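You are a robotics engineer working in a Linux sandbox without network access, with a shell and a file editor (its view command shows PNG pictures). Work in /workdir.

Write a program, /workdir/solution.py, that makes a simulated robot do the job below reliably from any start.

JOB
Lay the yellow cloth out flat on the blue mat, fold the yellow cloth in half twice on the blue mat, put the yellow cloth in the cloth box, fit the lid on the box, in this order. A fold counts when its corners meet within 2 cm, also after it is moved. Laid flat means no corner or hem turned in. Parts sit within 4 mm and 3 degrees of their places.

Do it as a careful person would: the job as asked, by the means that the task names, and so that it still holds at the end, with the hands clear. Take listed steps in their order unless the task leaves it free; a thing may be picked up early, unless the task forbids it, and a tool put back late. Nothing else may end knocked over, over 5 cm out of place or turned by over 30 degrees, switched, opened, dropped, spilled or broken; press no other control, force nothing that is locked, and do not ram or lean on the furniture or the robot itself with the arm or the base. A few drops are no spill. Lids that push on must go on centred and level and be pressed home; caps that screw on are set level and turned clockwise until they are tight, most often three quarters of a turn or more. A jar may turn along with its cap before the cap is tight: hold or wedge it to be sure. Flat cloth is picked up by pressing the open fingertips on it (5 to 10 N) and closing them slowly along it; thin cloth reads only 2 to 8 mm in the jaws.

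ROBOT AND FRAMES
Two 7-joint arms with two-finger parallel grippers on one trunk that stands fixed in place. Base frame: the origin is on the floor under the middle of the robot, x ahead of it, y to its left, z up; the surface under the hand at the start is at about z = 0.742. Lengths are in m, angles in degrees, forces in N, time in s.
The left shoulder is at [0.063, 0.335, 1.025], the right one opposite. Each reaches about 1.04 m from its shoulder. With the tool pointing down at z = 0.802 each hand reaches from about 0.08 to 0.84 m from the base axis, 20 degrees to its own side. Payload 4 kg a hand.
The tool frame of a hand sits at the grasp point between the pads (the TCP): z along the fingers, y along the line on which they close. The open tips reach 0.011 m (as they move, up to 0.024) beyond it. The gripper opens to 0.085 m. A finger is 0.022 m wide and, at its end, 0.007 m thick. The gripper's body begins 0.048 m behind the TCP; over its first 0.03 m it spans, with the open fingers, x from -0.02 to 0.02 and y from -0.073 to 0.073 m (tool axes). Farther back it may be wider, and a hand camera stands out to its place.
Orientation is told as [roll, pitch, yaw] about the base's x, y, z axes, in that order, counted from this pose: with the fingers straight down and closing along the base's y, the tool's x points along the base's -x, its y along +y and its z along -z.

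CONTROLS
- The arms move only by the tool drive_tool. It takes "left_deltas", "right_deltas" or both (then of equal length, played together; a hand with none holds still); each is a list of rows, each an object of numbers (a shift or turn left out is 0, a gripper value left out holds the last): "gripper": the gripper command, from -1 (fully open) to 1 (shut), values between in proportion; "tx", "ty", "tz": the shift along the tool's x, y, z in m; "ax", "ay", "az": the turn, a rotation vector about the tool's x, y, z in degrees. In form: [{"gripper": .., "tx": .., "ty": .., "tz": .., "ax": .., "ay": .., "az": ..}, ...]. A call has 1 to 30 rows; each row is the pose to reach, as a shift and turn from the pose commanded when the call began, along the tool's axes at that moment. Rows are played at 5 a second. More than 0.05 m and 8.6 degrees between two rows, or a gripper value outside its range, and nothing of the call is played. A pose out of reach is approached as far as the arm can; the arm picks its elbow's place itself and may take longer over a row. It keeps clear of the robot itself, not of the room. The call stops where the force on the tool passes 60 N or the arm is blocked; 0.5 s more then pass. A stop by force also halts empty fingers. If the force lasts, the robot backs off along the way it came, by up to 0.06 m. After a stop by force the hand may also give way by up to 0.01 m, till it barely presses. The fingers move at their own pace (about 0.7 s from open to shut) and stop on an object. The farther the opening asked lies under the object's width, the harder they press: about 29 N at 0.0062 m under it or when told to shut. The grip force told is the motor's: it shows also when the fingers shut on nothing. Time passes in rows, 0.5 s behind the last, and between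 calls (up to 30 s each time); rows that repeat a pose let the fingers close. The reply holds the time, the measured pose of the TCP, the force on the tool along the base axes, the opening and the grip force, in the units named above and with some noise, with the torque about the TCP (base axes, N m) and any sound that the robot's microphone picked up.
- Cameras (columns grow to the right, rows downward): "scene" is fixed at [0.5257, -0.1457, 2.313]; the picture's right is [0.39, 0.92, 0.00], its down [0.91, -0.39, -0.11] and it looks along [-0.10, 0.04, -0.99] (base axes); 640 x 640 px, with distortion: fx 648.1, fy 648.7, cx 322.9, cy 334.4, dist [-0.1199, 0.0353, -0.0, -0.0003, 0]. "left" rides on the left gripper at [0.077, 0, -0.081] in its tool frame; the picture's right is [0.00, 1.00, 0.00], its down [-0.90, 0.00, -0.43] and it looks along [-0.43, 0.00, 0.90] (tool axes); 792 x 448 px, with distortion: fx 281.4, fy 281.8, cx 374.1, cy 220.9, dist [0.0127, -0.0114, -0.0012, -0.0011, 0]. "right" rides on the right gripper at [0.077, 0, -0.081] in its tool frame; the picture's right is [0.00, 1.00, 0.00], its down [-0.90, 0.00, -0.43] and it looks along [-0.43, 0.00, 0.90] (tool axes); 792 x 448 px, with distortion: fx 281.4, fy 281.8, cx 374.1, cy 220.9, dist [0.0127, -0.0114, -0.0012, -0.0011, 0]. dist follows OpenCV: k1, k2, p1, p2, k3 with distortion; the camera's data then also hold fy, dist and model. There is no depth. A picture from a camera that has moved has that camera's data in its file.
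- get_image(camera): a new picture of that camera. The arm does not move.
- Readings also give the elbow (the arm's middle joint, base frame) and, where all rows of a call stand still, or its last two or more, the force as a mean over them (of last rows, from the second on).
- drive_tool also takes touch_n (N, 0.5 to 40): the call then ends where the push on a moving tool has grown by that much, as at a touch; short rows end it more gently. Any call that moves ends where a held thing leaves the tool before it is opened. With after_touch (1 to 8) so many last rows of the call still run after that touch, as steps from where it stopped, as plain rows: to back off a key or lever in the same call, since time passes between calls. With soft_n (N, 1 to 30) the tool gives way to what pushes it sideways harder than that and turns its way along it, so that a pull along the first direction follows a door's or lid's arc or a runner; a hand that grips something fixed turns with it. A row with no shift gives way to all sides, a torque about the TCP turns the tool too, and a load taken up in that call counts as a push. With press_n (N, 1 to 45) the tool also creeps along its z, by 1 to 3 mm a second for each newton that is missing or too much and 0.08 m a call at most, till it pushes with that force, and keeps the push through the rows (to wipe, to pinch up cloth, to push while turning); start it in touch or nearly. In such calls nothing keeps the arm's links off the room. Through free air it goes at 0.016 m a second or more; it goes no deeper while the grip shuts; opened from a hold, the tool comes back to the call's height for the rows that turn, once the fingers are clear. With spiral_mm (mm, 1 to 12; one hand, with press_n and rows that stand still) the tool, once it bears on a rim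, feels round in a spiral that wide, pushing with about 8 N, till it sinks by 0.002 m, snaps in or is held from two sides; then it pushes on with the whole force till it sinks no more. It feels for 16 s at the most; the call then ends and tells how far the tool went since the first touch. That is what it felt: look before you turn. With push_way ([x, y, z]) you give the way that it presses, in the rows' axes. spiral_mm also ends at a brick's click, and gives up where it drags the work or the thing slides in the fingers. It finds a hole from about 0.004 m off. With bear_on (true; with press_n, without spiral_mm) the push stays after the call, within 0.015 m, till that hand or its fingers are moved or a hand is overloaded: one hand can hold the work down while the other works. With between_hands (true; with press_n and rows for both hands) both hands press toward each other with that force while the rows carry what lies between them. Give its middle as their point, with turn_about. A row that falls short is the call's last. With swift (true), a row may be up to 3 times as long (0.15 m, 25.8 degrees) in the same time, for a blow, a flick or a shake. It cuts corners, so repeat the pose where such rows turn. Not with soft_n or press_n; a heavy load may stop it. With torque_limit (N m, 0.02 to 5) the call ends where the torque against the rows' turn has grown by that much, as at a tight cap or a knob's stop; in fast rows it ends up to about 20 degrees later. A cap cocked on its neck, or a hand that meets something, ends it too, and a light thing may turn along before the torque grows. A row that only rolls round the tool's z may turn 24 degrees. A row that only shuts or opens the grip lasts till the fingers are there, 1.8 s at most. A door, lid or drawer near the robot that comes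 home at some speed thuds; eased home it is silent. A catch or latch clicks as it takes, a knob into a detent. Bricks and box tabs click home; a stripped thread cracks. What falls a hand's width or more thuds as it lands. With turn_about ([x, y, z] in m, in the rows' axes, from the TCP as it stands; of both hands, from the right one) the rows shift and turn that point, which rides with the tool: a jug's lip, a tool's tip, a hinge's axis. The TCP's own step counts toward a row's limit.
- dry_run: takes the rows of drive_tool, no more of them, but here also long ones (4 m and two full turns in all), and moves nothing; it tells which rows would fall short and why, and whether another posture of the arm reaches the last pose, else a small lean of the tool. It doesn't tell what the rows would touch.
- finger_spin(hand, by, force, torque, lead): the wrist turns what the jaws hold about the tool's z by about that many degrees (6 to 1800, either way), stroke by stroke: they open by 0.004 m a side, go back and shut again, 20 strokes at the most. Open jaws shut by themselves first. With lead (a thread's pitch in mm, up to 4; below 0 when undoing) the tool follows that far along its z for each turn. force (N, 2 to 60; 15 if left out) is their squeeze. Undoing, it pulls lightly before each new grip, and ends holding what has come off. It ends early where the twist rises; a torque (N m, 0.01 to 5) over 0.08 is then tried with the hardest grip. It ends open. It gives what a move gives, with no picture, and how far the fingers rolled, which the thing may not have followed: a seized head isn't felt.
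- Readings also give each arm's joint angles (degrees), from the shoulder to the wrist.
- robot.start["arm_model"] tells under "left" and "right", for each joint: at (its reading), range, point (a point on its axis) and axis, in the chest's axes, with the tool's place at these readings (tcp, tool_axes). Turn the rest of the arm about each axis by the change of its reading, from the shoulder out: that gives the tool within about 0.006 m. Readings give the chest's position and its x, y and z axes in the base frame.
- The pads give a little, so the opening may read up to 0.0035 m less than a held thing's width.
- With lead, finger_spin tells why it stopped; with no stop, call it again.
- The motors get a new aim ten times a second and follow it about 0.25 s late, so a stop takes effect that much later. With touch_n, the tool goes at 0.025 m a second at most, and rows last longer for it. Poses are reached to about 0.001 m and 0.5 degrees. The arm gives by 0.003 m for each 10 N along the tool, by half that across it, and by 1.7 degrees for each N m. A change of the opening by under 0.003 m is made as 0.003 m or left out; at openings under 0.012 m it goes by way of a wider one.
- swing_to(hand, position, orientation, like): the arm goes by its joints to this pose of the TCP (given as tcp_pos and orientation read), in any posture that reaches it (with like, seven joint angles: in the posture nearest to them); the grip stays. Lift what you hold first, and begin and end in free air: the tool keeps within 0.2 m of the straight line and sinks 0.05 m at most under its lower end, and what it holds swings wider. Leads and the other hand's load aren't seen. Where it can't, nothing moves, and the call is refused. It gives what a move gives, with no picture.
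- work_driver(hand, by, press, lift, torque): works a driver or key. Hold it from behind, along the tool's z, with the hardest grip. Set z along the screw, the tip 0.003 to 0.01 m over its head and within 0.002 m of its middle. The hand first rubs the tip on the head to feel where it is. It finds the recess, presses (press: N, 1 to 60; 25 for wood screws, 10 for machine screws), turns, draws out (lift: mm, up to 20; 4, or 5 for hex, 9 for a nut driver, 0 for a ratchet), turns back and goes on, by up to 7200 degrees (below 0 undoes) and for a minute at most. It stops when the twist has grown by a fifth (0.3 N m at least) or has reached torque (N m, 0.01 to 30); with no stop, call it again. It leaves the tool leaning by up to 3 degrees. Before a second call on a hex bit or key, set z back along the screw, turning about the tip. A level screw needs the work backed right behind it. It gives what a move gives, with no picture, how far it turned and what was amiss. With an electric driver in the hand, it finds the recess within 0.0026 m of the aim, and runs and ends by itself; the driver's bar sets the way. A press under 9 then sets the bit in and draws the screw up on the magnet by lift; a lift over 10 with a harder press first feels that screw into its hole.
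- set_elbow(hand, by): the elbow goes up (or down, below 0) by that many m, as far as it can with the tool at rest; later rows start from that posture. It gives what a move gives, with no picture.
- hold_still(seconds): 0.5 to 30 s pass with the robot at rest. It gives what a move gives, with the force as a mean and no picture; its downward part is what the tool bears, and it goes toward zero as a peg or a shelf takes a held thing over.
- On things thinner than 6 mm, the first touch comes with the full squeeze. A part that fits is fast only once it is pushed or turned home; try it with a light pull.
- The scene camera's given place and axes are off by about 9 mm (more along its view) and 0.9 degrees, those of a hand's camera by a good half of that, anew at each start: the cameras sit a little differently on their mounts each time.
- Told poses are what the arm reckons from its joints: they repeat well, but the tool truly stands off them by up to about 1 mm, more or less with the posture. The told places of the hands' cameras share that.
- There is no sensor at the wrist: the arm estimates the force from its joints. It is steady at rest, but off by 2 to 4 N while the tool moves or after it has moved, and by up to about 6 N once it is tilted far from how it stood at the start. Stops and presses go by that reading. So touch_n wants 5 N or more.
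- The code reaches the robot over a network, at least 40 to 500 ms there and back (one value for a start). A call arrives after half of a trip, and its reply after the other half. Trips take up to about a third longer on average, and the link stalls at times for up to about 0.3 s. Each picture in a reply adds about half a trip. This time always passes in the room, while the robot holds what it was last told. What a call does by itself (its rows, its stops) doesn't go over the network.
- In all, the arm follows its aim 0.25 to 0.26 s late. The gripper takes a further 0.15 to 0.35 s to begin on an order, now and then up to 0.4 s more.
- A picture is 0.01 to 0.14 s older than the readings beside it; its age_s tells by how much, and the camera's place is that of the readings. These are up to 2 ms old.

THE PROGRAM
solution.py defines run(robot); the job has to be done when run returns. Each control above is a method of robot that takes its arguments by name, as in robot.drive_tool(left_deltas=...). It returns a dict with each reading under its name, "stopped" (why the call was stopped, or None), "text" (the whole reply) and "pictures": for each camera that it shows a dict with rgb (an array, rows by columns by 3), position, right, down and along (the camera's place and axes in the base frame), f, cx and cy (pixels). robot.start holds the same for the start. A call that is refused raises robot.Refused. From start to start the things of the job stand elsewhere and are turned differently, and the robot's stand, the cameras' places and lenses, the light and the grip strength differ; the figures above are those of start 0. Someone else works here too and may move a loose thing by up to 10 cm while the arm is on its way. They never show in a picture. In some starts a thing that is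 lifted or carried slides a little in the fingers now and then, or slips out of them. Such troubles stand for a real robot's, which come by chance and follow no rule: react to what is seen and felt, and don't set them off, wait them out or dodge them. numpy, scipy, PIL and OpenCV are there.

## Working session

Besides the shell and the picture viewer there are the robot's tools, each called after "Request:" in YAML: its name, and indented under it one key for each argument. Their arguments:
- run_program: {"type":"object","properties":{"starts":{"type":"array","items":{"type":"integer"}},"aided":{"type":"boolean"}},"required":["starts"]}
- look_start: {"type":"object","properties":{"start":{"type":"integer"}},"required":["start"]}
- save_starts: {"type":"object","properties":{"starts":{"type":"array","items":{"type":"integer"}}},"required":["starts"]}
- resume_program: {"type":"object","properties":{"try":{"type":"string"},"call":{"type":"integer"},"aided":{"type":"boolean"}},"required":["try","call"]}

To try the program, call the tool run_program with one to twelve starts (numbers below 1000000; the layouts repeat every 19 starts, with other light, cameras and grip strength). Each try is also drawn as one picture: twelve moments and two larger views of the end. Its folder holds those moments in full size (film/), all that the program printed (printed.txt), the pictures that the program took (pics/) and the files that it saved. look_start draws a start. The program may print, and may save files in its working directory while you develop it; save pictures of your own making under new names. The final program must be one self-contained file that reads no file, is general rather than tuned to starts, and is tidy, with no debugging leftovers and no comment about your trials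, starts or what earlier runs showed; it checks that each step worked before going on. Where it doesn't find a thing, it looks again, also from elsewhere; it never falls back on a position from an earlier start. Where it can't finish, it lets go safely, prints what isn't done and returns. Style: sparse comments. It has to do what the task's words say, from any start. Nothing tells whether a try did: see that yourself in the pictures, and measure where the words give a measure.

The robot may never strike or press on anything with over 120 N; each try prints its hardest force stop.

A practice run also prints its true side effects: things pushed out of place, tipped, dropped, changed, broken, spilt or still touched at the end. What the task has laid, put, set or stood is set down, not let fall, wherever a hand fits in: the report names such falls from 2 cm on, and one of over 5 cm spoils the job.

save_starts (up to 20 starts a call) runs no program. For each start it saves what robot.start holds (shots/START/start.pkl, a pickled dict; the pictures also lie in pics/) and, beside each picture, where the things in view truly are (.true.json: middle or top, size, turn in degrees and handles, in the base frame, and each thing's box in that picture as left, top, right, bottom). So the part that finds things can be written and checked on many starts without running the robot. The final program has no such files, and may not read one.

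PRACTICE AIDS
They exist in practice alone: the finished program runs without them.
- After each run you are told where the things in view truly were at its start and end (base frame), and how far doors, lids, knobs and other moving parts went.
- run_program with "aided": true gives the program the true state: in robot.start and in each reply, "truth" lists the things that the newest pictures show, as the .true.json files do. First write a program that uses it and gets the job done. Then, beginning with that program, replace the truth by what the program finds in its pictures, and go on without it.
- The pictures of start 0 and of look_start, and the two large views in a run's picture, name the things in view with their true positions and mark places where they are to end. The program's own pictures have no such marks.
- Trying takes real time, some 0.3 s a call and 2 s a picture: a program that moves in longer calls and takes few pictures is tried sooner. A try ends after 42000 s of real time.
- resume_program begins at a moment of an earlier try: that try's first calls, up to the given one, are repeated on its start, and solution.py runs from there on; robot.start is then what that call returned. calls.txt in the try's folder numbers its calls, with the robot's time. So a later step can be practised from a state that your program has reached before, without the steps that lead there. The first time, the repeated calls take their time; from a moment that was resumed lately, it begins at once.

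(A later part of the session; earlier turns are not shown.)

View /tmp/a.png

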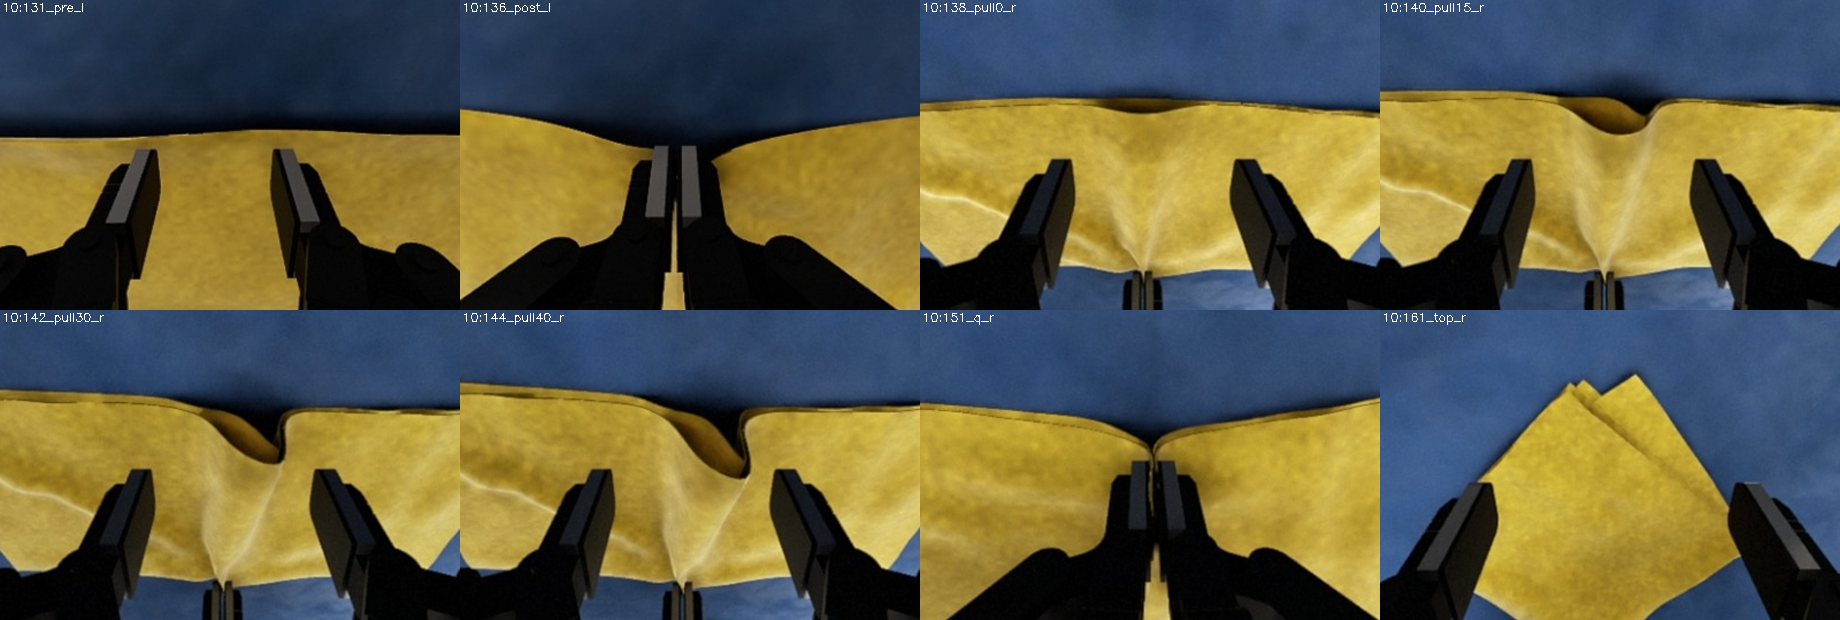

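```bash
cd /workdir && wc -l src/*.py && cat src/a_base.py
```

```text
  541 src/a_base.py
  111 src/b_shape.py
  117 src/c_job.py
  189 src/d_cloth.py
   88 src/dbg.py
  175 src/e_spread.py
  140 src/f_fold.py
  157 src/g_lid.py
   49 src/z_run.py
 1567 total
"""Lay the cloth flat, fold it twice, put it in its box and fit the lid.

Places are in the mat's frame: origin at its middle, x away from the robot, y to the left,
z the height over the mat. A hand's place is that of its closed fingertips.
"""
import re
from collections import namedtuple
from contextlib import suppress
from itertools import permutations, product

import cv2
import numpy as np
from scipy.optimize import least_squares
from scipy.spatial.transform import Rotation

HANDS = ("left", "right")
SIDE = {"left": 1, "right": -1}
OTHER = {"left": "right", "right": "left"}

TABLE_Z = 0.742
MAT = (0.487, 1.02)
TABLE_EDGE = -MAT[0] / 2
CLOTH = 0.355
BOX, BOX_HEIGHT = 0.25, 0.045
LID, LID_HEIGHT, LID_PLUG = 0.254, 0.010, 0.006
SIGN_X, SIGN_TOP = 0.195, 0.38

TIP, FINGER = 0.025, 0.022
WRIST = 0.335
UPPER_ARM, FOREARM = 0.421, 0.314
OPEN = 0.085
DOWN = np.diag([-1.0, 1.0, -1.0])

# Balls that cover wrist, knuckles and camera: x, y, z in the tool's frame, and radius.
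HULL = np.array([(0, 0, z, 0.046) for z in (-0.1, -0.15, -0.2, -0.25, -0.3)] + [(0, y, -0.06, 0.024) for y in (-0.05, 0, 0.05)]
                + [(0.082, y, -0.095, 0.023) for y in (-0.022, 0, 0.022)])


class Trouble(Exception):
    """A step did not work; it may be tried again."""


class Slipped(Trouble):
    """Something has left the fingers."""


def heading(degrees):
    return np.array([np.cos(np.radians(degrees)), np.sin(np.radians(degrees))])


def bearing(v):
    return np.degrees(np.arctan2(v[1], v[0]))


def norm(v):
    return np.linalg.norm(v, axis=-1)


def unit(v):
    return v / np.maximum(norm(v), 1e-9)[..., None]


def across(v):
    return np.stack([-v[..., 1], v[..., 0]], -1)


def wrap(angle, period):
    return (angle + period / 2) % period - period / 2


def turn_z(degrees):
    return Rotation.from_euler("z", degrees, degrees=True).as_matrix()


def at_height(xy, z):
    xy = np.asarray(xy, float)
    return np.concatenate([xy, np.broadcast_to(np.asarray(z, float)[..., None], xy.shape[:-1] + (1,))], -1)


class Frame:
    """The mat's frame within the base frame; it lies far ahead until the mat is found."""

    def __init__(self):
        self.origin, self.axes = np.array([1.0, 0.0, TABLE_Z]), np.eye(3)

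    def shift(self, centre, yaw):
        self.origin, self.axes = self.to_base(at_height(centre, 0)), self.axes @ turn_z(yaw)

    def to_base(self, points):
        return self.origin + np.asarray(points) @ self.axes.T

    def from_base(self, points):
        return (np.asarray(points) - self.origin) @ self.axes


# ---------------------------------------------------------------- moving

def spot(xy=None, z=None, yaw=None, grip=None, tilt=None):
    """A waypoint; what is left out stays. tilt: degrees that the wrist leans toward x and y."""
    nan = np.nan
    return np.array([*((nan, nan) if xy is None else xy[:2]), nan if z is None else z, nan if yaw is None else yaw,
                     *((nan, nan) if tilt is None else tilt), nan if grip is None else grip], float)


def finger_shortfall(width):
    """How much less far the tips reach at this opening than when shut."""
    return np.interp(width, [0, 0.02, 0.03, 0.04, 0.06, OPEN], [0, 0.0002, 0.0007, 0.0016, 0.005, 0.013])


class Arms:
    def __init__(self, robot, frame):
        self.robot, self.frame, self.reply = robot, frame, robot.start
        chest = np.array(robot.start["chest position"])
        self.shoulder = {h: chest + robot.start["arm_model"][h]["point"][1] for h in HANDS}
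        self.aim, self.at = {}, {}
        self.adopt()

    def measured(self, hand):
        turn = Rotation.from_euler("xyz", self.reply[hand + "_orientation"], degrees=True).as_matrix()
        return np.array(self.reply[hand + "_tcp_pos"], float), turn @ DOWN

    def tip(self, hand):
        position, axes = self.measured(hand)
        return self.frame.from_base(position + TIP * axes[:, 2])

    def width(self, hand):
        return self.reply[hand + "_grip_width"]

    def squeeze(self, hand):
        return self.reply[hand + "_grasp_force"]

    def force(self, hand):
        return np.array(self.reply[hand + "_force"]) @ self.frame.axes

    def adopt(self, hands=HANDS):
        """Take the measured poses as the commanded ones."""
        for h in hands:
            self.aim[h] = self.measured(h)
            turn = self.frame.axes.T @ self.aim[h][1] @ DOWN
            lean = np.degrees(np.arccos(np.clip(turn[2, 2], -1, 1))) * unit(turn[:2, 2])
            yaw = bearing((self.leaning(lean).T @ turn)[:, 0])
            near, grip = (self.at[h][3], self.at[h][6]) if h in self.at else (0.0, self.width(h))
            self.at[h] = spot(self.tip(h), self.tip(h)[2], near + wrap(yaw - near, 360), grip, lean)

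    @staticmethod
    def leaning(tilt):
        return Rotation.from_rotvec([-tilt[1], tilt[0], 0], degrees=True).as_matrix()

    def reaches(self, hand, tip, axes):
        """Whether the arm takes this pose, clear of the sign behind the mat."""
        foot, up = self.frame.from_base(tip), -axes[:, 2] @ self.frame.axes
        if foot[2] < SIGN_TOP and foot[0] + up[0] * max(0.08, 0.3 - foot[2]) > SIGN_X - 0.063:
            return False
        arm = tip - WRIST * axes[:, 2] - self.shoulder[hand]
        length = norm(arm)
        if length > 0.72:
            return False
        at_wrist = np.arccos(np.clip((length ** 2 + FOREARM ** 2 - UPPER_ARM ** 2) / (2 * length * FOREARM), -1, 1))
        return np.degrees(np.arccos(arm @ axes[:, 2] / length) - at_wrist) < 102

    def has_room(self, hand, tip, axes):
        """Whether the wrist is far enough from the shoulder for the elbow."""
        arm = tip - WRIST * axes[:, 2] - self.shoulder[hand]
        return norm(arm) > 0.265 and norm(arm - [0, 0, UPPER_ARM]) > 0.36

    def takes(self, hand, xy, yaw, tilt):
        """Whether the hand can stand on the mat like this."""
        pose = self.frame.to_base(at_height(xy, 0.01)), self.frame.axes @ self.leaning(tilt) @ turn_z(yaw) @ DOWN
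        return self.reaches(hand, *pose) and self.has_room(hand, *pose)

    def solve(self, hand, s):
        """The TCP's pose for a waypoint, with as much more lean as the arm needs."""
        tip = self.frame.to_base(s[:3])

        def axes(lean):
            return self.frame.axes @ self.leaning(s[4:6] + lean) @ turn_z(s[3]) @ DOWN

        if self.has_room(hand, tip, axes(0)):
            fits, way = self.reaches, unit(self.frame.from_base(self.shoulder[hand])[:2] - s[:2])
        else:
            fits, way = self.has_room, heading(0)
        low, high = 0.0, 0.0 if fits(hand, tip, axes(0)) else 70.0
        while high - low > 0.1:
            middle = (low + high) / 2
            low, high = (low, middle) if fits(hand, tip, axes(middle * way)) else (middle, high)
        return tip - TIP * axes(high * way)[:, 2], axes(high * way)

    def level_tilt(self, hand, xy, yaw, most=16):
        """The least lean that reaches xy and keeps both fingertips on the mat, or None."""
        tilts = (lean * heading(yaw) for lean in sorted(range(-most, most + 1, 2), key=abs))
        return next((tilt for tilt in tilts if self.takes(hand, xy, yaw, 0.95 * tilt)), None)

    def hand_gap(self, spots):
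        left, right = (position + HULL[:, :3] @ axes.T for position, axes in (self.solve(h, spots[h]) for h in HANDS))
        return (norm(left[:, None] - right) - HULL[:, 3, None] - HULL[:, 3]).min()

    def clearance(self, spots):
        """Roughly, the room left between the two hands and forearms."""
        wrists = {h: position - (WRIST - TIP) * axes[:, 2] for h in HANDS for position, axes in [self.solve(h, spots[h])]}
        passing = min(norm((np.linspace(wrists[h], self.shoulder[h], 30)[:18] - wrists[OTHER[h]])[:, :2]).min() for h in HANDS)
        return min(self.hand_gap(spots) - 0.008, passing - 0.095)

    def keep_apart(self, row, room):
        """The row, its hands leaning away from each other as far as this much room takes."""
        both = {**self.at, **row}
        way = unit(both["left"][:2] - both["right"][:2])
        for lean in range(0, 32, 2):
            leaning = {h: s + spot((0, 0), 0, 0, 0, SIDE[h] * lean * way) for h, s in row.items()}
            if self.hand_gap({**both, **leaning}) > room:
                if lean: dbg("LEAN", lean)  #DBG
                return leaning
        raise Trouble("the hands would meet")

    def rows_through(self, waypoints, step):
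        rows = [self.at]
        for waypoint in waypoints:
            last = rows[-1]
            end = {h: np.where(np.isnan(s), last[h], s) for h, s in waypoint.items()}
            count = max(self.row_count(h, last[h], end[h], step) for h in end)
            rows += [{h: (1 - u) * last[h] + u * end[h] for h in end} for u in np.linspace(0, 1, count + 1)[1:]]
        return rows[1:]

    def move(self, paths, step=0.045, **options):
        """Lead hands through their waypoints together. Returns whether a touch ended the move."""
        paths = {h: [p] if isinstance(p, np.ndarray) else list(p) for h, p in paths.items()}
        waypoints = [{h: p[min(k, len(p) - 1)] for h, p in paths.items()} for k in range(max(map(len, paths.values())))]
        room = min(0.006, self.hand_gap(self.at) - 0.001)
        rows = self.rows_through([self.keep_apart(row, room) for row in self.rows_through(waypoints, step)], step)
        while rows:
            stopped, played = self.play({h: [row[h] for row in rows[:30]] for h in paths}, options), 30
            if stopped and "touch_n" in options and "as was asked" in stopped:
                return True
            if stopped and "left the tool" in stopped and any(h + " hand" in stopped and self.at[h][6] > 0.04 for h in paths):
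                played = int(re.search(r"row (\d+)", stopped)[1]) - 1
            elif stopped:
                raise (Slipped if "left the tool" in stopped else Trouble)(stopped)
            rows = rows[played:]
        return False

    def row_count(self, hand, a, b, step):
        count = max(1, int(np.ceil(max(norm(b[:3] - a[:3]) / step, norm(b[3:6] - a[3:6]) / 7.5) - 1e-6)))
        while count < 200:
            poses = [self.solve(hand, s) for s in np.linspace(a, b, count + 1)]
            if all(norm(q[0] - p[0]) < 0.047 and np.trace(p[1].T @ q[1]) > 1 + 2 * np.cos(np.radians(7.8))
                   for p, q in zip(poses, poses[1:])):
                break
            count += 1 + count // 8
        return count

    @staticmethod
    def next_pose(last, wanted):
        """The wanted pose, turned no farther from the last than a row allows."""
        turn = Rotation.from_matrix(last[1].T @ wanted[1]).as_rotvec(degrees=True)
        axes = last[1] @ Rotation.from_rotvec(unit(turn) * min(norm(turn), 8.3), degrees=True).as_matrix()
        return wanted[0] + TIP * (wanted[1] - axes)[:, 2], axes

    def play(self, track, options):
        """Drive the rows of one call. Returns why it stopped, or None."""
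        rows, ends = {}, {}
        for h, spots in track.items():
            position, axes = self.aim[h]
            rows[h + "_deltas"] = []
            ends[h] = self.aim[h]
            for s in spots:
                ends[h] = self.next_pose(ends[h], self.solve(h, s))
                delta = [*(axes.T @ (ends[h][0] - position)),
                         *Rotation.from_matrix(axes.T @ ends[h][1]).as_rotvec(degrees=True),
                         np.clip(1 - 2 * s[6] / OPEN, -1, 1)]
                rows[h + "_deltas"].append(dict(zip(("tx", "ty", "tz", "ax", "ay", "az", "gripper"), map(float, delta))))
        try:
            self.reply = self.robot.drive_tool(**rows, **options)
        except self.robot.Refused as refusal:
            return str(refusal)
        stopped = self.reply["stopped"]
        for h, spots in track.items():
            self.aim[h], self.at[h] = ends[h], spots[-1].copy()
        dbg_move(self, track, options)  #DBG
        short = [h for h in track if norm(self.measured(h)[0] - ends[h][0]) > 0.015]
        if stopped or short:
            self.adopt(track)
            return stopped or f"the {short[0]} hand fell short"
        for h in track:
            if self.at[h][2] > 0.04 and norm(self.force(h)) < 5 and norm(self.measured(h)[0] - ends[h][0]) > 0.0015:
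                self.aim[h] = (self.measured(h)[0], ends[h][1])
        return None

    def wait(self, seconds):
        self.reply = self.robot.hold_still(seconds=seconds)

    def feel_round(self, hand):
        """Press lightly and feel in a spiral for the place where the held thing sinks in."""
        self.reply = self.robot.drive_tool(**{hand + "_deltas": [{"tz": 0.0}] * 3}, press_n=9, spiral_mm=5)
        self.adopt([hand])
        dbg("spiral", self.reply["text"][:300])  #DBG

    def swing_home(self, hand):
        """Bring the arm into a posture with its elbow out and room to turn the wrist."""
        side = SIDE[hand]
        position = self.shoulder[hand] + [0.32, -0.02 * side, 0.04]
        self.reply = self.robot.swing_to(hand=hand, position=[float(v) for v in position],
                                         orientation=[0, 0, 30 * side], like=[-38, 14, -50, 98, 11, 73, 130])
        self.at[hand][3] = 30 * side
        self.adopt([hand])

    def awkward(self, hand):
        _, lift, twist, *_ = self.reply[hand + "_joint angles"]
        return lift < 5 or not -85 < twist < -20


# ---------------------------------------------------------------- seeing

def yellowness(rgb):
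    return (np.minimum(rgb[..., 0], rgb[..., 1]) - rgb[..., 2]) / (rgb.sum(-1) + 45)


def blueness(rgb):
    return np.minimum(rgb[..., 2] - rgb[..., 0], 2.5 * (rgb[..., 2] - rgb[..., 1])) / (rgb.sum(-1) + 45)


def greenness(rgb):
    return (rgb[..., 1] - np.maximum(rgb[..., 0], rgb[..., 2])) / (rgb.sum(-1) + 45)


def paleness(rgb):
    return rgb.min(-1) / (rgb.max(-1) + 40)


class View:
    """A picture with its camera. mount: the camera's error (shift, turn), in its own axes."""

    def __init__(self, picture, frame, mount, hand=None):
        self.rgb = np.asarray(picture["rgb"], np.float32)
        self.frame, self.mount, self.hand = frame, mount, hand
        self.told = np.array(picture["position"]), np.array([picture[k] for k in ("right", "down", "along")])
        self.focal = np.array([picture["f"], picture.get("fy", picture["f"])])
        self.centre = np.array([picture["cx"], picture["cy"]])
        self.dist = np.array(picture.get("dist", np.zeros(5)), float)
        self.clear = np.ones(self.rgb.shape[:2], np.float32)
        if hand:
            self.mask_fingers()

    def mask_fingers(self):
        rgb = cv2.blur(self.rgb, (3, 3))
        dark = (rgb.max(-1) < 125) & (blueness(rgb) < 0.1) & (yellowness(rgb) < 0.12) & (greenness(rgb) < 0.1)
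        dark[:int(self.centre[1] + 0.1 * self.focal[1])] = False
        self.clear[cv2.dilate(cv2.morphologyEx(dark.astype(np.uint8), cv2.MORPH_OPEN, np.ones((7, 7))), np.ones((7, 7))) > 0] = 0

    def pose(self):
        position, axes = self.told
        return (self.frame.from_base(position + self.mount[:3] @ axes),
                Rotation.from_rotvec(self.mount[3:]).as_matrix() @ axes @ self.frame.axes)

    def project(self, points):
        position, axes = self.pose()
        c = (np.asarray(points) - position) @ axes.T
        depth = np.maximum(c[..., 2], 1e-3)
        x, y = c[..., 0] / depth, c[..., 1] / depth
        k1, k2, p1, p2, k3 = self.dist
        r2 = x * x + y * y
        gain = 1 + r2 * (k1 + r2 * (k2 + r2 * k3))
        pixels = np.stack([x * gain + 2 * p1 * x * y + p2 * (r2 + 2 * x * x),
                           y * gain + p1 * (r2 + 2 * y * y) + 2 * p2 * x * y], -1) * self.focal + self.centre
        return np.where((r2 < 2.8)[..., None], pixels, -99.0)

    def sample(self, points):
        """Colours at a 2D array of places, and whether each is in plain sight."""
        pixels = self.project(points).astype(np.float32)
        return (cv2.remap(self.rgb, pixels, None, cv2.INTER_LINEAR, borderMode=cv2.BORDER_REPLICATE),
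                cv2.remap(self.clear, pixels, None, cv2.INTER_LINEAR) > 0.99)

    def sight(self, points):
        """Lines of sight to places, in the camera's axes."""
        position, axes = self.pose()
        return (points - position) @ axes.T

    def land(self, sights, z):
        position, axes = self.pose()
        rays = sights @ axes
        return position[:2] + rays[..., :2] * ((z - position[2]) / rays[..., 2])[..., None]


class Grid:
    """Square cells on a level plane; rows run along x, columns along y."""

    def __init__(self, low, high, cell):
        self.low, self.cell = np.array(low, float), cell
        self.xy = np.stack(np.meshgrid(*[np.arange(a, b, cell) for a, b in zip(low, high)], indexing="ij"), -1)

    def place(self, row_column):
        return self.low + np.asarray(row_column) * self.cell

    def share(self, views, test, z=0.0):
        """For each cell, the share of the views that see it in which it passes the test; NaN if unseen."""
        hits, seen = 0.0, 0.0
        for view in views:
            rgb, clear = view.sample(at_height(self.xy, z))
            hits, seen = hits + (test(rgb) & clear), seen + clear
        return np.where(seen > 0, hits / np.maximum(seen, 1), np.nan)


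class Slab:
    """A level rectangle with upright sides from foot to top."""

    def __init__(self, centre, yaw, size, foot, top):
        self.centre, self.yaw, self.size = np.array(centre, float), float(yaw), np.ones(2) * size
        self.foot, self.top = foot, top

    def sides(self):
        for k in range(4):
            yield heading(self.yaw + 90 * k), self.size[k % 2] / 2, self.size[1 - k % 2] / 2

    def corners(self):
        return np.array([self.centre + out * reach + across(out) * half for out, reach, half in self.sides()])

    def distance(self, xy):
        """How far places lie outside the rim; below zero inside."""
        return np.max([(xy - self.centre) @ out - reach for out, reach, _ in self.sides()], 0)


def best_rectangle(grid, share, size, yaws, allowed=True):
    """Centre, yaw and score of the rectangle that best covers the share and ends where it ends."""
    signed = np.nan_to_num(2 * share - 1).astype(np.float32)
    radius = int((np.hypot(*size) / 2 + 0.04) / grid.cell)
    offsets = np.stack(np.mgrid[-radius:radius + 1, -radius:radius + 1], -1) * grid.cell
    best = (None, 0.0, -1.0)
    for yaw in yaws:
        beyond = np.maximum(abs(offsets @ heading(yaw)) - size[0] / 2, abs(offsets @ heading(yaw + 90)) - size[1] / 2)
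        inside, ring = (beyond < 0) & (beyond > -0.03), (beyond > 0) & (beyond < 0.03)
        kernel = (inside / inside.sum() - ring / ring.sum()) / 4 + (beyond < 0) / (beyond < 0).sum() / 2
        score = np.where(allowed, cv2.filter2D(signed, -1, kernel.astype(np.float32), borderType=cv2.BORDER_CONSTANT), -1)
        peak = np.unravel_index(np.argmax(score), score.shape)
        if score[peak] > best[2]:
            best = (grid.place(peak), yaw, float(score[peak]))
    return best


def outline_marks(views, slab, tone, step, span):
    """Where each view shows the slab's outline: (view, side, height, lines of sight)."""
    marks = []
    offsets = np.linspace(-span - 0.004, span + 0.004, int((span + 0.004) / 0.00025) + 1)
    for view in views:
        eye = view.pose()[0]
        for k, (out, reach, half) in enumerate(slab.sides()):
            z = slab.foot if (eye[:2] - slab.centre) @ out > reach else slab.top
            line = slab.centre + out * reach + np.linspace(0.02 - half, half - 0.02, 24)[:, None] * across(out)
            rgb, clear = view.sample(at_height(line[:, None] + offsets[:, None] * out, z))
            level = tone(rgb)
            drop = level[:, :-16] - level[:, 16:]
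            found = []
            for i, j in enumerate(drop.argmax(1)):
                if drop[i, j] > step and clear[i, j:j + 17].all():
                    slope = np.maximum(-np.diff(level[i, j:j + 17]), 0) ** 2
                    found.append(line[i] + out * (slope @ (offsets[j:j + 16] + 0.00025) / slope.sum()))
            if len(found) >= 4:
                marks.append((view, k, z, view.sight(at_height(found, z))))
    return marks


def outline_gaps(marks, slab):
    sides = list(slab.sides())
    return np.concatenate([(view.land(sights, z) - slab.centre) @ sides[k][0] - sides[k][1] for view, k, z, sights in marks])


def fit_slabs(jobs, mounts=()):
    """Fit slabs to their outlines, and with them the given camera mounts.

    jobs: (slab, views, tone, step). Returns for each the share of its marks that lie on the outline."""
    slabs = [job[0] for job in jobs]
    sizes = [s.size.copy() for s in slabs]
    quality = [0.0] * len(jobs)
    for span in (0.02, 0.008, 0.004):
        marks = [outline_marks(views, slab, tone, step, span) for slab, views, tone, step in jobs]
        if any(len({m[1] for m in found}) < 3 for found in marks):
            return [0.0] * len(jobs)

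        def residuals(v):
            priors = []
            for i, slab in enumerate(slabs):
                slab.centre, slab.yaw, slab.size = v[4 * i:4 * i + 2] / 1000, v[4 * i + 2], sizes[i] + v[4 * i + 3] / 1000
                priors.append(v[4 * i + 3])
            for i, mount in enumerate(mounts):
                mount[:] = v[4 * len(slabs) + 6 * i:][:6] / 1000
                priors += list(mount / ([0.005] * 3 + [0.01] * 3))
            return np.concatenate([outline_gaps(m, s) / 0.001 for m, s in zip(marks, slabs)] + [priors])

        start = np.concatenate([[*s.centre * 1000, s.yaw, 0] for s in slabs] + [m * 1000 for m in mounts])
        residuals(least_squares(residuals, start, loss="soft_l1" if span > 0.01 else "cauchy", max_nfev=40).x)
        quality = [float(np.mean(abs(outline_gaps(m, s)) < 0.002)) * min(1.0, sum(len(x[3]) for x in m) / 50)
                   for m, s in zip(marks, slabs)]
    return quality


def whiteness(rgb):
    return rgb.min(-1) / 255


def is_pale(rgb):
    return paleness(rgb) > 0.55


def is_green(rgb):
    return greenness(rgb) > 0.1


def disc(radius, hole=0):
    """A kernel that averages over a disc or a ring; its radii are in cells."""
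    distance = norm(np.stack(np.mgrid[-radius:radius + 1, -radius:radius + 1], -1))
    kernel = np.float32((distance < radius) & (distance >= hole))
    return kernel / kernel.sum()


def locate_mat(views):
    grid = Grid((-1.0, -0.9), (0.15, 0.9), 0.008)
    centre, yaw, score = best_rectangle(grid, grid.share(views, lambda c: blueness(c) > 0.1), MAT, range(-20, 21))
    return Slab(centre, yaw, MAT, 0, 0) if score > 0.1 else None


def locate_lid(views):
    grid = Grid((-0.36, -0.66), (0.36, 0.7), 0.005)
    green = np.nan_to_num(grid.share(views, is_green, 0.025)) > 0.45
    centre, yaw, score = best_rectangle(grid, grid.share(views, is_pale, LID_HEIGHT), (LID, LID), range(-45, 45, 3),
                                        cv2.dilate(green.astype(np.uint8), np.ones((7, 7))) > 0)
    return Slab(centre, yaw, LID, LID_HEIGHT, LID_HEIGHT) if score > 0.5 else None


def locate_knob(view):
    grid = Grid((-0.3, -0.56), (0.2, 0.56), 0.003)
    green, pale = (np.nan_to_num(grid.share([view], test, 0.03)).astype(np.float32) for test in (is_green, is_pale))
    score = cv2.filter2D(green, -1, disc(8)) * (cv2.filter2D(pale, -1, disc(25, 16)) > 0.8)
    return grid.place(np.unravel_index(np.argmax(score), score.shape)) if score.max() > 0.25 else None


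def locate_box(views, lid):
    grid = Grid((-0.36, -0.66), (0.36, 0.66), 0.005)
    allowed = (abs(grid.xy[..., 0]) < 0.2) & (abs(grid.xy[..., 1]) < 0.5) & (norm(grid.xy - lid.centre) > 0.18)
    share = grid.share(views, lambda c: is_pale(c) | (yellowness(c) > 0.12), BOX_HEIGHT * 0.7)
    pale = np.nan_to_num(grid.share(views, is_pale, BOX_HEIGHT * 0.7))
    allowed &= cv2.blur(pale, (48, 48)) > 0.3
    centre, yaw, score = best_rectangle(grid, share, (BOX, BOX), range(-45, 45, 3), allowed)
    return Slab(centre, yaw, BOX, 0.002, BOX_HEIGHT) if score > 0.45 else None
```

```bash
cd /workdir && cat src/f_fold.py src/z_run.py src/dbg.py
```

```text
    # ------------------------------------------------------------ folding

    def edge_under(self, hand, xy, out, length=CLOTH):
        """The middle of a straight edge, as it is seen from close by."""
        shape, axes = Shape([self.look(hand)]), np.array([out, across(out)])
        local = (shape.outline - xy) @ axes.T
        beside = local[abs(local[:, 0] + 0.035) < 0.025, 1]
        parts = local[(abs(local) < [0.025, 0.04]).all(1), 0], beside[abs(beside - length / 2) < 0.025], beside[abs(beside + length / 2) < 0.025]
        dbg_map("edge", self, shape.views, [xy], [shape.outline]); dbg("edge", hand, [round(float(np.median(p)), 4) if len(p) else None for p in parts])  #DBG
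        if min(map(len, parts)) < 6:
            raise Trouble("the cloth is no longer where it was seen")
        hem, one_end, other_end = map(np.median, parts)
        return xy + np.array([hem + shape.grid.cell / 2, (one_end + other_end) / 2]) @ axes

    def pinch_ridge(self):
        """Pinch up a ridge from one hand to the other."""
        empty = HANDS
        for press in (0.0022, 0.0026, 0.003):
            empty = self.pinch_here(empty, press)
            if not empty:
                snap(self, "pinch")  #DBG
                return
            self.move(**{h: [spot(z=0.035), spot(grip=PINCH)] for h in empty})
        raise Trouble("the cloth could not be pinched")

    def fold(self, centre, way, path):
        """Lift the ridge till both halves hang from it, and lay them down together along way."""
        start = dict(self.arms.at)
        span = start["left"][:2] - start["right"][:2]

        def at(ahead, z, turn, lean, grip):
            turn += wrap(bearing(across(way)) - bearing(span), 360)
            axes = turn_z(turn)[:2, :2]
            return {h: spot(centre + ahead * way + SIDE[h] * axes @ span / 2, z, s[3] + turn, grip,
                            axes @ (s[4:6] - (h == "right") * lean * across(unit(span)))) for h, s in start.items()}

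        self.move_pair([{h: spot(z=z) for h in HANDS} for z in (0.14, 0.15, 0.16, 0.17, 0.185, 0.185)], 0.015)
        tr(self, "up")  #DBG
        self.move_pair([at(-0.16, 0.19, 0, 0, 0)] * 5, 0.02)
        tr(self, "hang")  #DBG
        self.move_pair([at(*point) for point in path[:-4]], 0.015)
        _A[0] += path[-1][2]; tr(self, "down")  #DBG
        self.held = {}
        self.move_pair([at(*point) for point in path[-4:]], 0.01)

    def fold_once(self, slab):
        """Halve the cloth and leave it askew, so that the arms pass each other at the second fold."""
        outs = {h: heading(slab.yaw + 90 * SIDE[h]) for h in HANDS}
        edges = {h: slab.centre + out * slab.size[1] / 2 for h, out in outs.items()}
        self.travel({h: spot(edges[h] - FROM_HEM * outs[h], 0.09, slab.yaw + 90 * SIDE[h], PINCH, (0, 0)) for h in HANDS})
        self.move(**{h: spot(self.edge_under(h, edges[h], outs[h]) - FROM_HEM * outs[h] - 0.0025 * heading(slab.yaw), 0.04) for h in HANDS})
        self.pinch_ridge()
        centre = np.array([max(-0.04, self.frame.from_base([0.43, 0, 0])[0]), self.middle + 0.01])
        askew = np.clip(self.bearing_from_shoulder("left", centre + [0.02, 0.14]) + 40, 10, 35)
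        _A[0] = askew  #DBG
        self.fold(centre, heading(askew), FIRST_LAY)

    def strip_under(self, xy, inward):
        """The open edge near xy, and how wide a strip of the lower layer shows there."""
        offsets = np.arange(-0.02, 0.045, 0.0005)
        places = xy + np.linspace(-0.06, 0.06, 120)[:, None, None] * across(inward) + offsets[:, None] * inward
        red = self.look("right").sample(at_height(places, 0.001))[0][..., 0].reshape(12, 10, -1).mean(1)
        red /= np.percentile(red, 85, axis=1, keepdims=True) + 1
        edges = offsets[np.argmax(red > 0.7, 1)]
        if abs(np.median(edges) - 0.01) > 0.02:
            raise Trouble("the cloth is no longer where it was seen")
        shadow = cv2.morphologyEx(red, cv2.MORPH_BLACKHAT, np.ones((1, 9))) * (abs(offsets - edges[:, None] - 0.01) < 0.0085)
        strips = (offsets[shadow.argmax(1)] - edges)[shadow.max(1) > 0.04]
        dbg("STRIP", np.round(edges[::5] * 1000).astype(int), np.round(strips * 1000).astype(int), int(100 * np.median(shadow.max(1))))  #DBG
        return xy + np.median(edges) * inward, np.median(strips) if len(strips) > 3 else 0.0

    def draw_back(self, creases, out, stroke):
        """Hands pin the crease with one finger and draw the upper layer toward it with the other."""
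        self.travel({h: spot(xy - 0.042 * out, 0.05, bearing(out) + 90 * SIDE[h], 0.055, (0, 0)) for h, xy in creases.items()}, 0.05)
        self.touch(list(creases))
        self.slide_fingers(dict.fromkeys(creases, 0.055 - stroke), 0.0025, out)

    def fold_again(self, slab):
        """Fold across the first crease. At the open edge a strip of the lower layer is bared and pinched; the upper layer rides on it."""
        out = heading(slab.yaw)
        hem = slab.centre - out * slab.size[0] / 2
        for attempt in range(6):
            self.travel({"right": spot(hem + 0.02 * out, 0.05, slab.yaw, PINCH, -14 * out)}, 0.05)
            hem, strip = self.strip_under(hem, out)
            tr(self, "drag")  #DBG
            crease = hem + slab.size[0] * out
            if strip > 0.0074:
                break
            if strip > 0.0058:
                self.draw_back({"left": crease}, out, 0.011 - strip)
            else:
                self.draw_back({h: crease + 0.12 * SIDE[h] * across(out) for h in HANDS}, out, 0.018 - 1.8 * strip)
        else:
            raise Trouble("the lower layer does not show")
        self.travel({"left": spot(crease - FROM_HEM * out, 0.08, slab.yaw + 180, PINCH, 4 * out)}, 0.05)
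        hem, crease = self.edge_under("right", hem, -out), self.edge_under("left", crease, out)
        self.move(0.025, left=spot(crease - FROM_HEM * out, 0.025), right=spot(hem + (np.clip(strip - 0.0035, 0.004, 0.007) - FINGER / 2) * out, 0.016, tilt=2 * out))
        self.pinch_ridge()
        self.fold((hem + crease) / 2 - 0.01 * (out + across(out)), -across(out), SECOND_LAY)

    def top_view(self, slab):
        self.travel({"right": spot(slab.corners()[1] + 0.035 * heading(slab.yaw - 45), 0.075, slab.yaw - 45, OPEN, (0, 0))})
        snap(self, "top")  #DBG

    def stow(self, slab):
        """Stand the second crease up between the fingers and draw the cloth over the rim, so that its layers never hang apart."""
        body = heading(slab.yaw + 90)
        edge = slab.centre - body * slab.size[1] / 2
        self.park("left")
        self.top_view(slab)
        self.measure_box()
        self.travel({"right": spot(edge + 0.03 * body, 0.09, slab.yaw - 180, 0.04, (0, 0))})
        seen = Shape([self.look("right")]).hem_near(edge)
        if norm(seen.xy - edge) > 0.008:
            raise Trouble("the cloth is no longer where it was seen")
        self.move(0.03, right=spot(seen.xy + 0.01 * body, 0.05, tilt=-3 * body))
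        if self.pinch_here(["right"], 0.003, body, thickest=0.02):
            raise Trouble("the cloth could not be pinched")
        snap(self, "gather")  #DBG
        box, body = self.box, heading(self.box.yaw + 90)
        for path in (((0.19, 0.035),), ((0.15, 0.085), (0.06, 0.085), (-0.025, 0.06), (-0.075, 0.02))):
            self.move(0.015, right=[spot(z=0.035)] + [spot(box.centre + way * body, z, box.yaw - 180, None, (0, 0)) for way, z in path])
            self.check_holds()
            tr(self, "drawn")  #DBG
        self.release(0.03)
        tr(self, "released")  #DBG
        _A[0] = 0  #DBG

    def cloth_in_box(self):
        """Whether the cloth lies in the box, still folded."""
        self.measure_box()
        try:
            shape = Shape([self.look("right")], 0.007)
        except Trouble:
            return False
        dbg_shape(self, shape, "boxed"); snap(self, "boxed")  #DBG
        slab = shape.rectangle()
        self.top_view(slab)
        return self.box.distance(shape.outline).max() < 0 and abs(slab.size - CLOTH / 2).max() < 0.018 and shape.misfit(slab) < 0.025

    # ------------------------------------------------------------ all steps in order

    def pack_cloth(self):
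        """Go on from whatever state the cloth is seen in, till it lies folded in the box."""
        folds = 0
        for _ in range(16):
            shape = self.survey()
            folds = next((n for n in (folds, folds - 1) if n > 0 and shape.folded(n)), 0)
            if not shape.folded(folds):
                self.done = 0
                shape = self.spread(shape)
            self.done = folds + 1
            dbg("STEP", STEPS[self.done])  #DBG
            try:
                (self.fold_once, self.fold_again, self.stow)[folds](shape.rectangle())
            except Trouble as trouble:
                dbg("TROUBLE", trouble)  #DBG
                self.let_go()
            if folds == 2 and self.cloth_in_box():
                self.done = 4
                return
            folds = min(folds + 1, 2)
        raise Trouble("the cloth does not stay folded")

    def work(self):
        self.get_ready()
        self.carry_lid(LID_PARK)
        self.pack_cloth()
        self.fit_lid()
        self.done = 5

    def withdraw(self):
        for step in (self.let_go, lambda: self.park("left"), lambda: self.park("right")):
            with suppress(Trouble, self.robot.Refused):
                step()


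def run(robot):
    robot = DbgRobot(robot)  #DBG
    job = Job(robot)
    try:
        job.work()
    except (Trouble, robot.Refused) as trouble:
        print(f"Not done: {', '.join(STEPS[job.done:])} ({trouble}).")
    except Exception:  #DBG
        dbg(_tb.format_exc()); print(_tb.format_exc()[-60:]); return  #DBG
    job.withdraw()
    job.look("right"); dbg("END", job.done); dbg_truth(job.frame, "box lid"); dbg_truth(job.frame, "cloth box")  #DBG

import time as _time, json as _json, traceback as _tb
_log = open("log.txt", "w")
_T = {}
_N = [0]
_LIMIT = [380]
def dbg(*a):
    print(*[np.round(x, 4).tolist() if isinstance(x, (np.ndarray, float)) else x for x in a], file=_log, flush=True)
def dbg_note(reply):
    for t in reply.get("truth") or []:
        _T[t["name"] + (" top" if "top" in t and t["name"] != "blue mat" else "")] = t
def dbg_move(arms, track, options):
    r = arms.reply
    for h in track:
        dbg(f"    #{_N[0]} t={r['clock']:.1f} {h[0]}", arms.tip(h), "err %.4f" % norm(arms.measured(h)[0] - arms.aim[h][0]), "yaw %.0f" % arms.at[h][3],
            "F", np.round(arms.force(h), 1), "w", r[h + "_grip_width"], r[h + "_grasp_force"], "q", np.round(r[h + "_joint angles"]).astype(int).tolist(), (r["stopped"] or "")[:110])
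    extra = [l for l in r["text"].split("\n") if "sound" in l or "reach" in l or "heard" in l]
    if extra: dbg("    !!", extra)
def dbg_truth(frame, what="yellow cloth"):
    t = _T.get(what)
    if t is None: return None
    if what == "yellow cloth":
        k = frame.from_base(np.array(t["own_corners"]))
        dbg("  TRUE cloth", np.round(k, 3), "open", t["lies_open"], "top %.3f" % (t["top_z"] - TABLE_Z), "gaps", [int(1000 * d) for d in sorted(norm(k[i] - k[j]) for i in range(4) for j in range(i)) if d < 0.12]); return k
    c = frame.from_base(np.array(t.get("centre", t.get("top"))))
    dbg("  TRUE", what, c, "yaw %.1f" % wrap(t["yaw"] - bearing(frame.axes[:, 0]), 90), "tilt", t.get("tilt")); return c
class DbgRobot:
    def __init__(self, robot):
        self._r, self.start, self.Refused = robot, robot.start, robot.Refused
        dbg_note(robot.start)
    def __getattr__(self, name):
        def call(**kw):
            _N[0] += 1
            if _N[0] > _LIMIT[0]: raise RuntimeError("call limit")
            rep = getattr(self._r, name)(**kw); dbg_note(rep); return rep
        return call
def dbg_map(name, job, views, marks=(), lines=(), low=(-0.3, -0.3), high=(0.26, 0.36)):
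    if name == "boxed": low, high = (-0.3, -0.68), (0.26, -0.02)
    g = Grid(low, high, 0.001); ims = []
    for v in views:
        rgb, clear = v.sample(at_height(g.xy, 0)); im = np.ascontiguousarray((rgb * np.where(clear, 1, 0.5)[..., None])[..., ::-1].astype(np.uint8))
        px = lambda p: tuple(int(round(x)) for x in ((np.asarray(p)[:2] - g.low) / g.cell)[::-1])
        for l in lines: cv2.polylines(im, [np.array([px(p) for p in l])], True, (0, 0, 255), 1)
        for i, m in enumerate(marks): cv2.circle(im, px(m), 5, (0, 0, 255) if i == 0 else (255, 0, 255), 1)
        ims.append(im)
    cv2.imwrite(f"m{_N[0]:03d}_{name}.jpg", np.hstack(ims), [1, 92])
_S = {}
def dbg_state(job):
    sl = lambda x: [x.centre.tolist(), x.yaw]
    _S[_N[0]] = dict(origin=job.frame.origin.tolist(), axes=job.frame.axes.tolist(), mounts={k: v.tolist() for k, v in job.mounts.items()},
                     lid=sl(job.lid), box=sl(job.box), held={h: float(x) for h, x in job.held.items()})
    _json.dump(_S, open("state.json", "w"))
def dbg_resume(robot):
    """A job as it stood in an earlier try (RESUME is put in by build.py)."""
    robot = DbgRobot(robot); _N[0] = RESUME["call"]
    start = dict(robot.start)
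    if "left_tcp_pos" not in start: start = dict(robot._r.hold_still(seconds=0.5)); _N[0] += 1
    start["arm_model"] = RESUME["arm_model"]; robot.start = start
    job = Job(robot)
    job.frame.origin, job.frame.axes = np.array(RESUME["origin"]), np.array(RESUME["axes"])
    for k, v in RESUME["mounts"].items(): job.mounts[k][:] = v
    job.lid = Slab(*RESUME.get("lid", [LID_PARK, 0]), LID, LID_HEIGHT, LID_HEIGHT)
    job.box = Slab(*RESUME.get("box", [[-0.046, -0.344], 0]), BOX, 0.002, BOX_HEIGHT)
    job.held = dict(RESUME.get("held", {}))
    for h in HANDS:
        job.arms.at[h][3] = 130 * SIDE[h]
        if job.arms.width(h) < 0.01: job.arms.at[h][6] = 0
    job.arms.adopt()
    return job
def dbg_shape(job, shape, name, marks=None):
    cs = shape.corners(); dbg_state(job)
    r = shape.rectangle()
    dbg(f"[{_N[0]}]", name, "cover %.3f" % shape.cover, "rect %.3fx%.3f yaw %.0f misfit %.3f" % (*r.size, r.yaw, shape.misfit(r)), "corners", [(np.round(c.xy, 3).tolist(), round(bearing(c.inward)), round(c.score, 2)) for c in cs])
    dbg_truth(job.frame)
    dbg_map(name, job, shape.views, marks if marks is not None else [c.xy for c in cs], [shape.outline])
def snap(job, name, hands=("right",)):
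    for h in hands:
        v = job.look(h); cv2.imwrite(f"r{_N[0]:03d}_{name}_{h[0]}.jpg", v.rgb[..., ::-1].astype(np.uint8), [1, 92])
    dbg_state(job); t = _T.get("yellow cloth")
    if t is None: return
    k = job.frame.from_base(np.array(t["own_corners"])) @ turn_z(_A[0])
    dbg("--", _N[0], name, " ".join("(%d %d %d)" % tuple(np.round(p * 1000)) for p in k), "top %d" % (1000 * (t["top_z"] - TABLE_Z)), "gaps", [int(1000 * d) for d in sorted(norm(k[i] - k[j]) for i in range(4) for j in range(i)) if d < 0.12])
_A = [23]
def tr(job, name):
    dbg_state(job); t = _T.get("yellow cloth")
    if t is None: return
    k = job.frame.from_base(np.array(t["own_corners"])) @ turn_z(_A[0])
    dbg("--", _N[0], name, " ".join("(%d %d %d)" % tuple(np.round(p * 1000)) for p in k), "top %d" % (1000 * (t["top_z"] - TABLE_Z)), "gaps", [int(1000 * d) for d in sorted(norm(k[i] - k[j]) for i in range(4) for j in range(i)) if d < 0.12][-2:])
```

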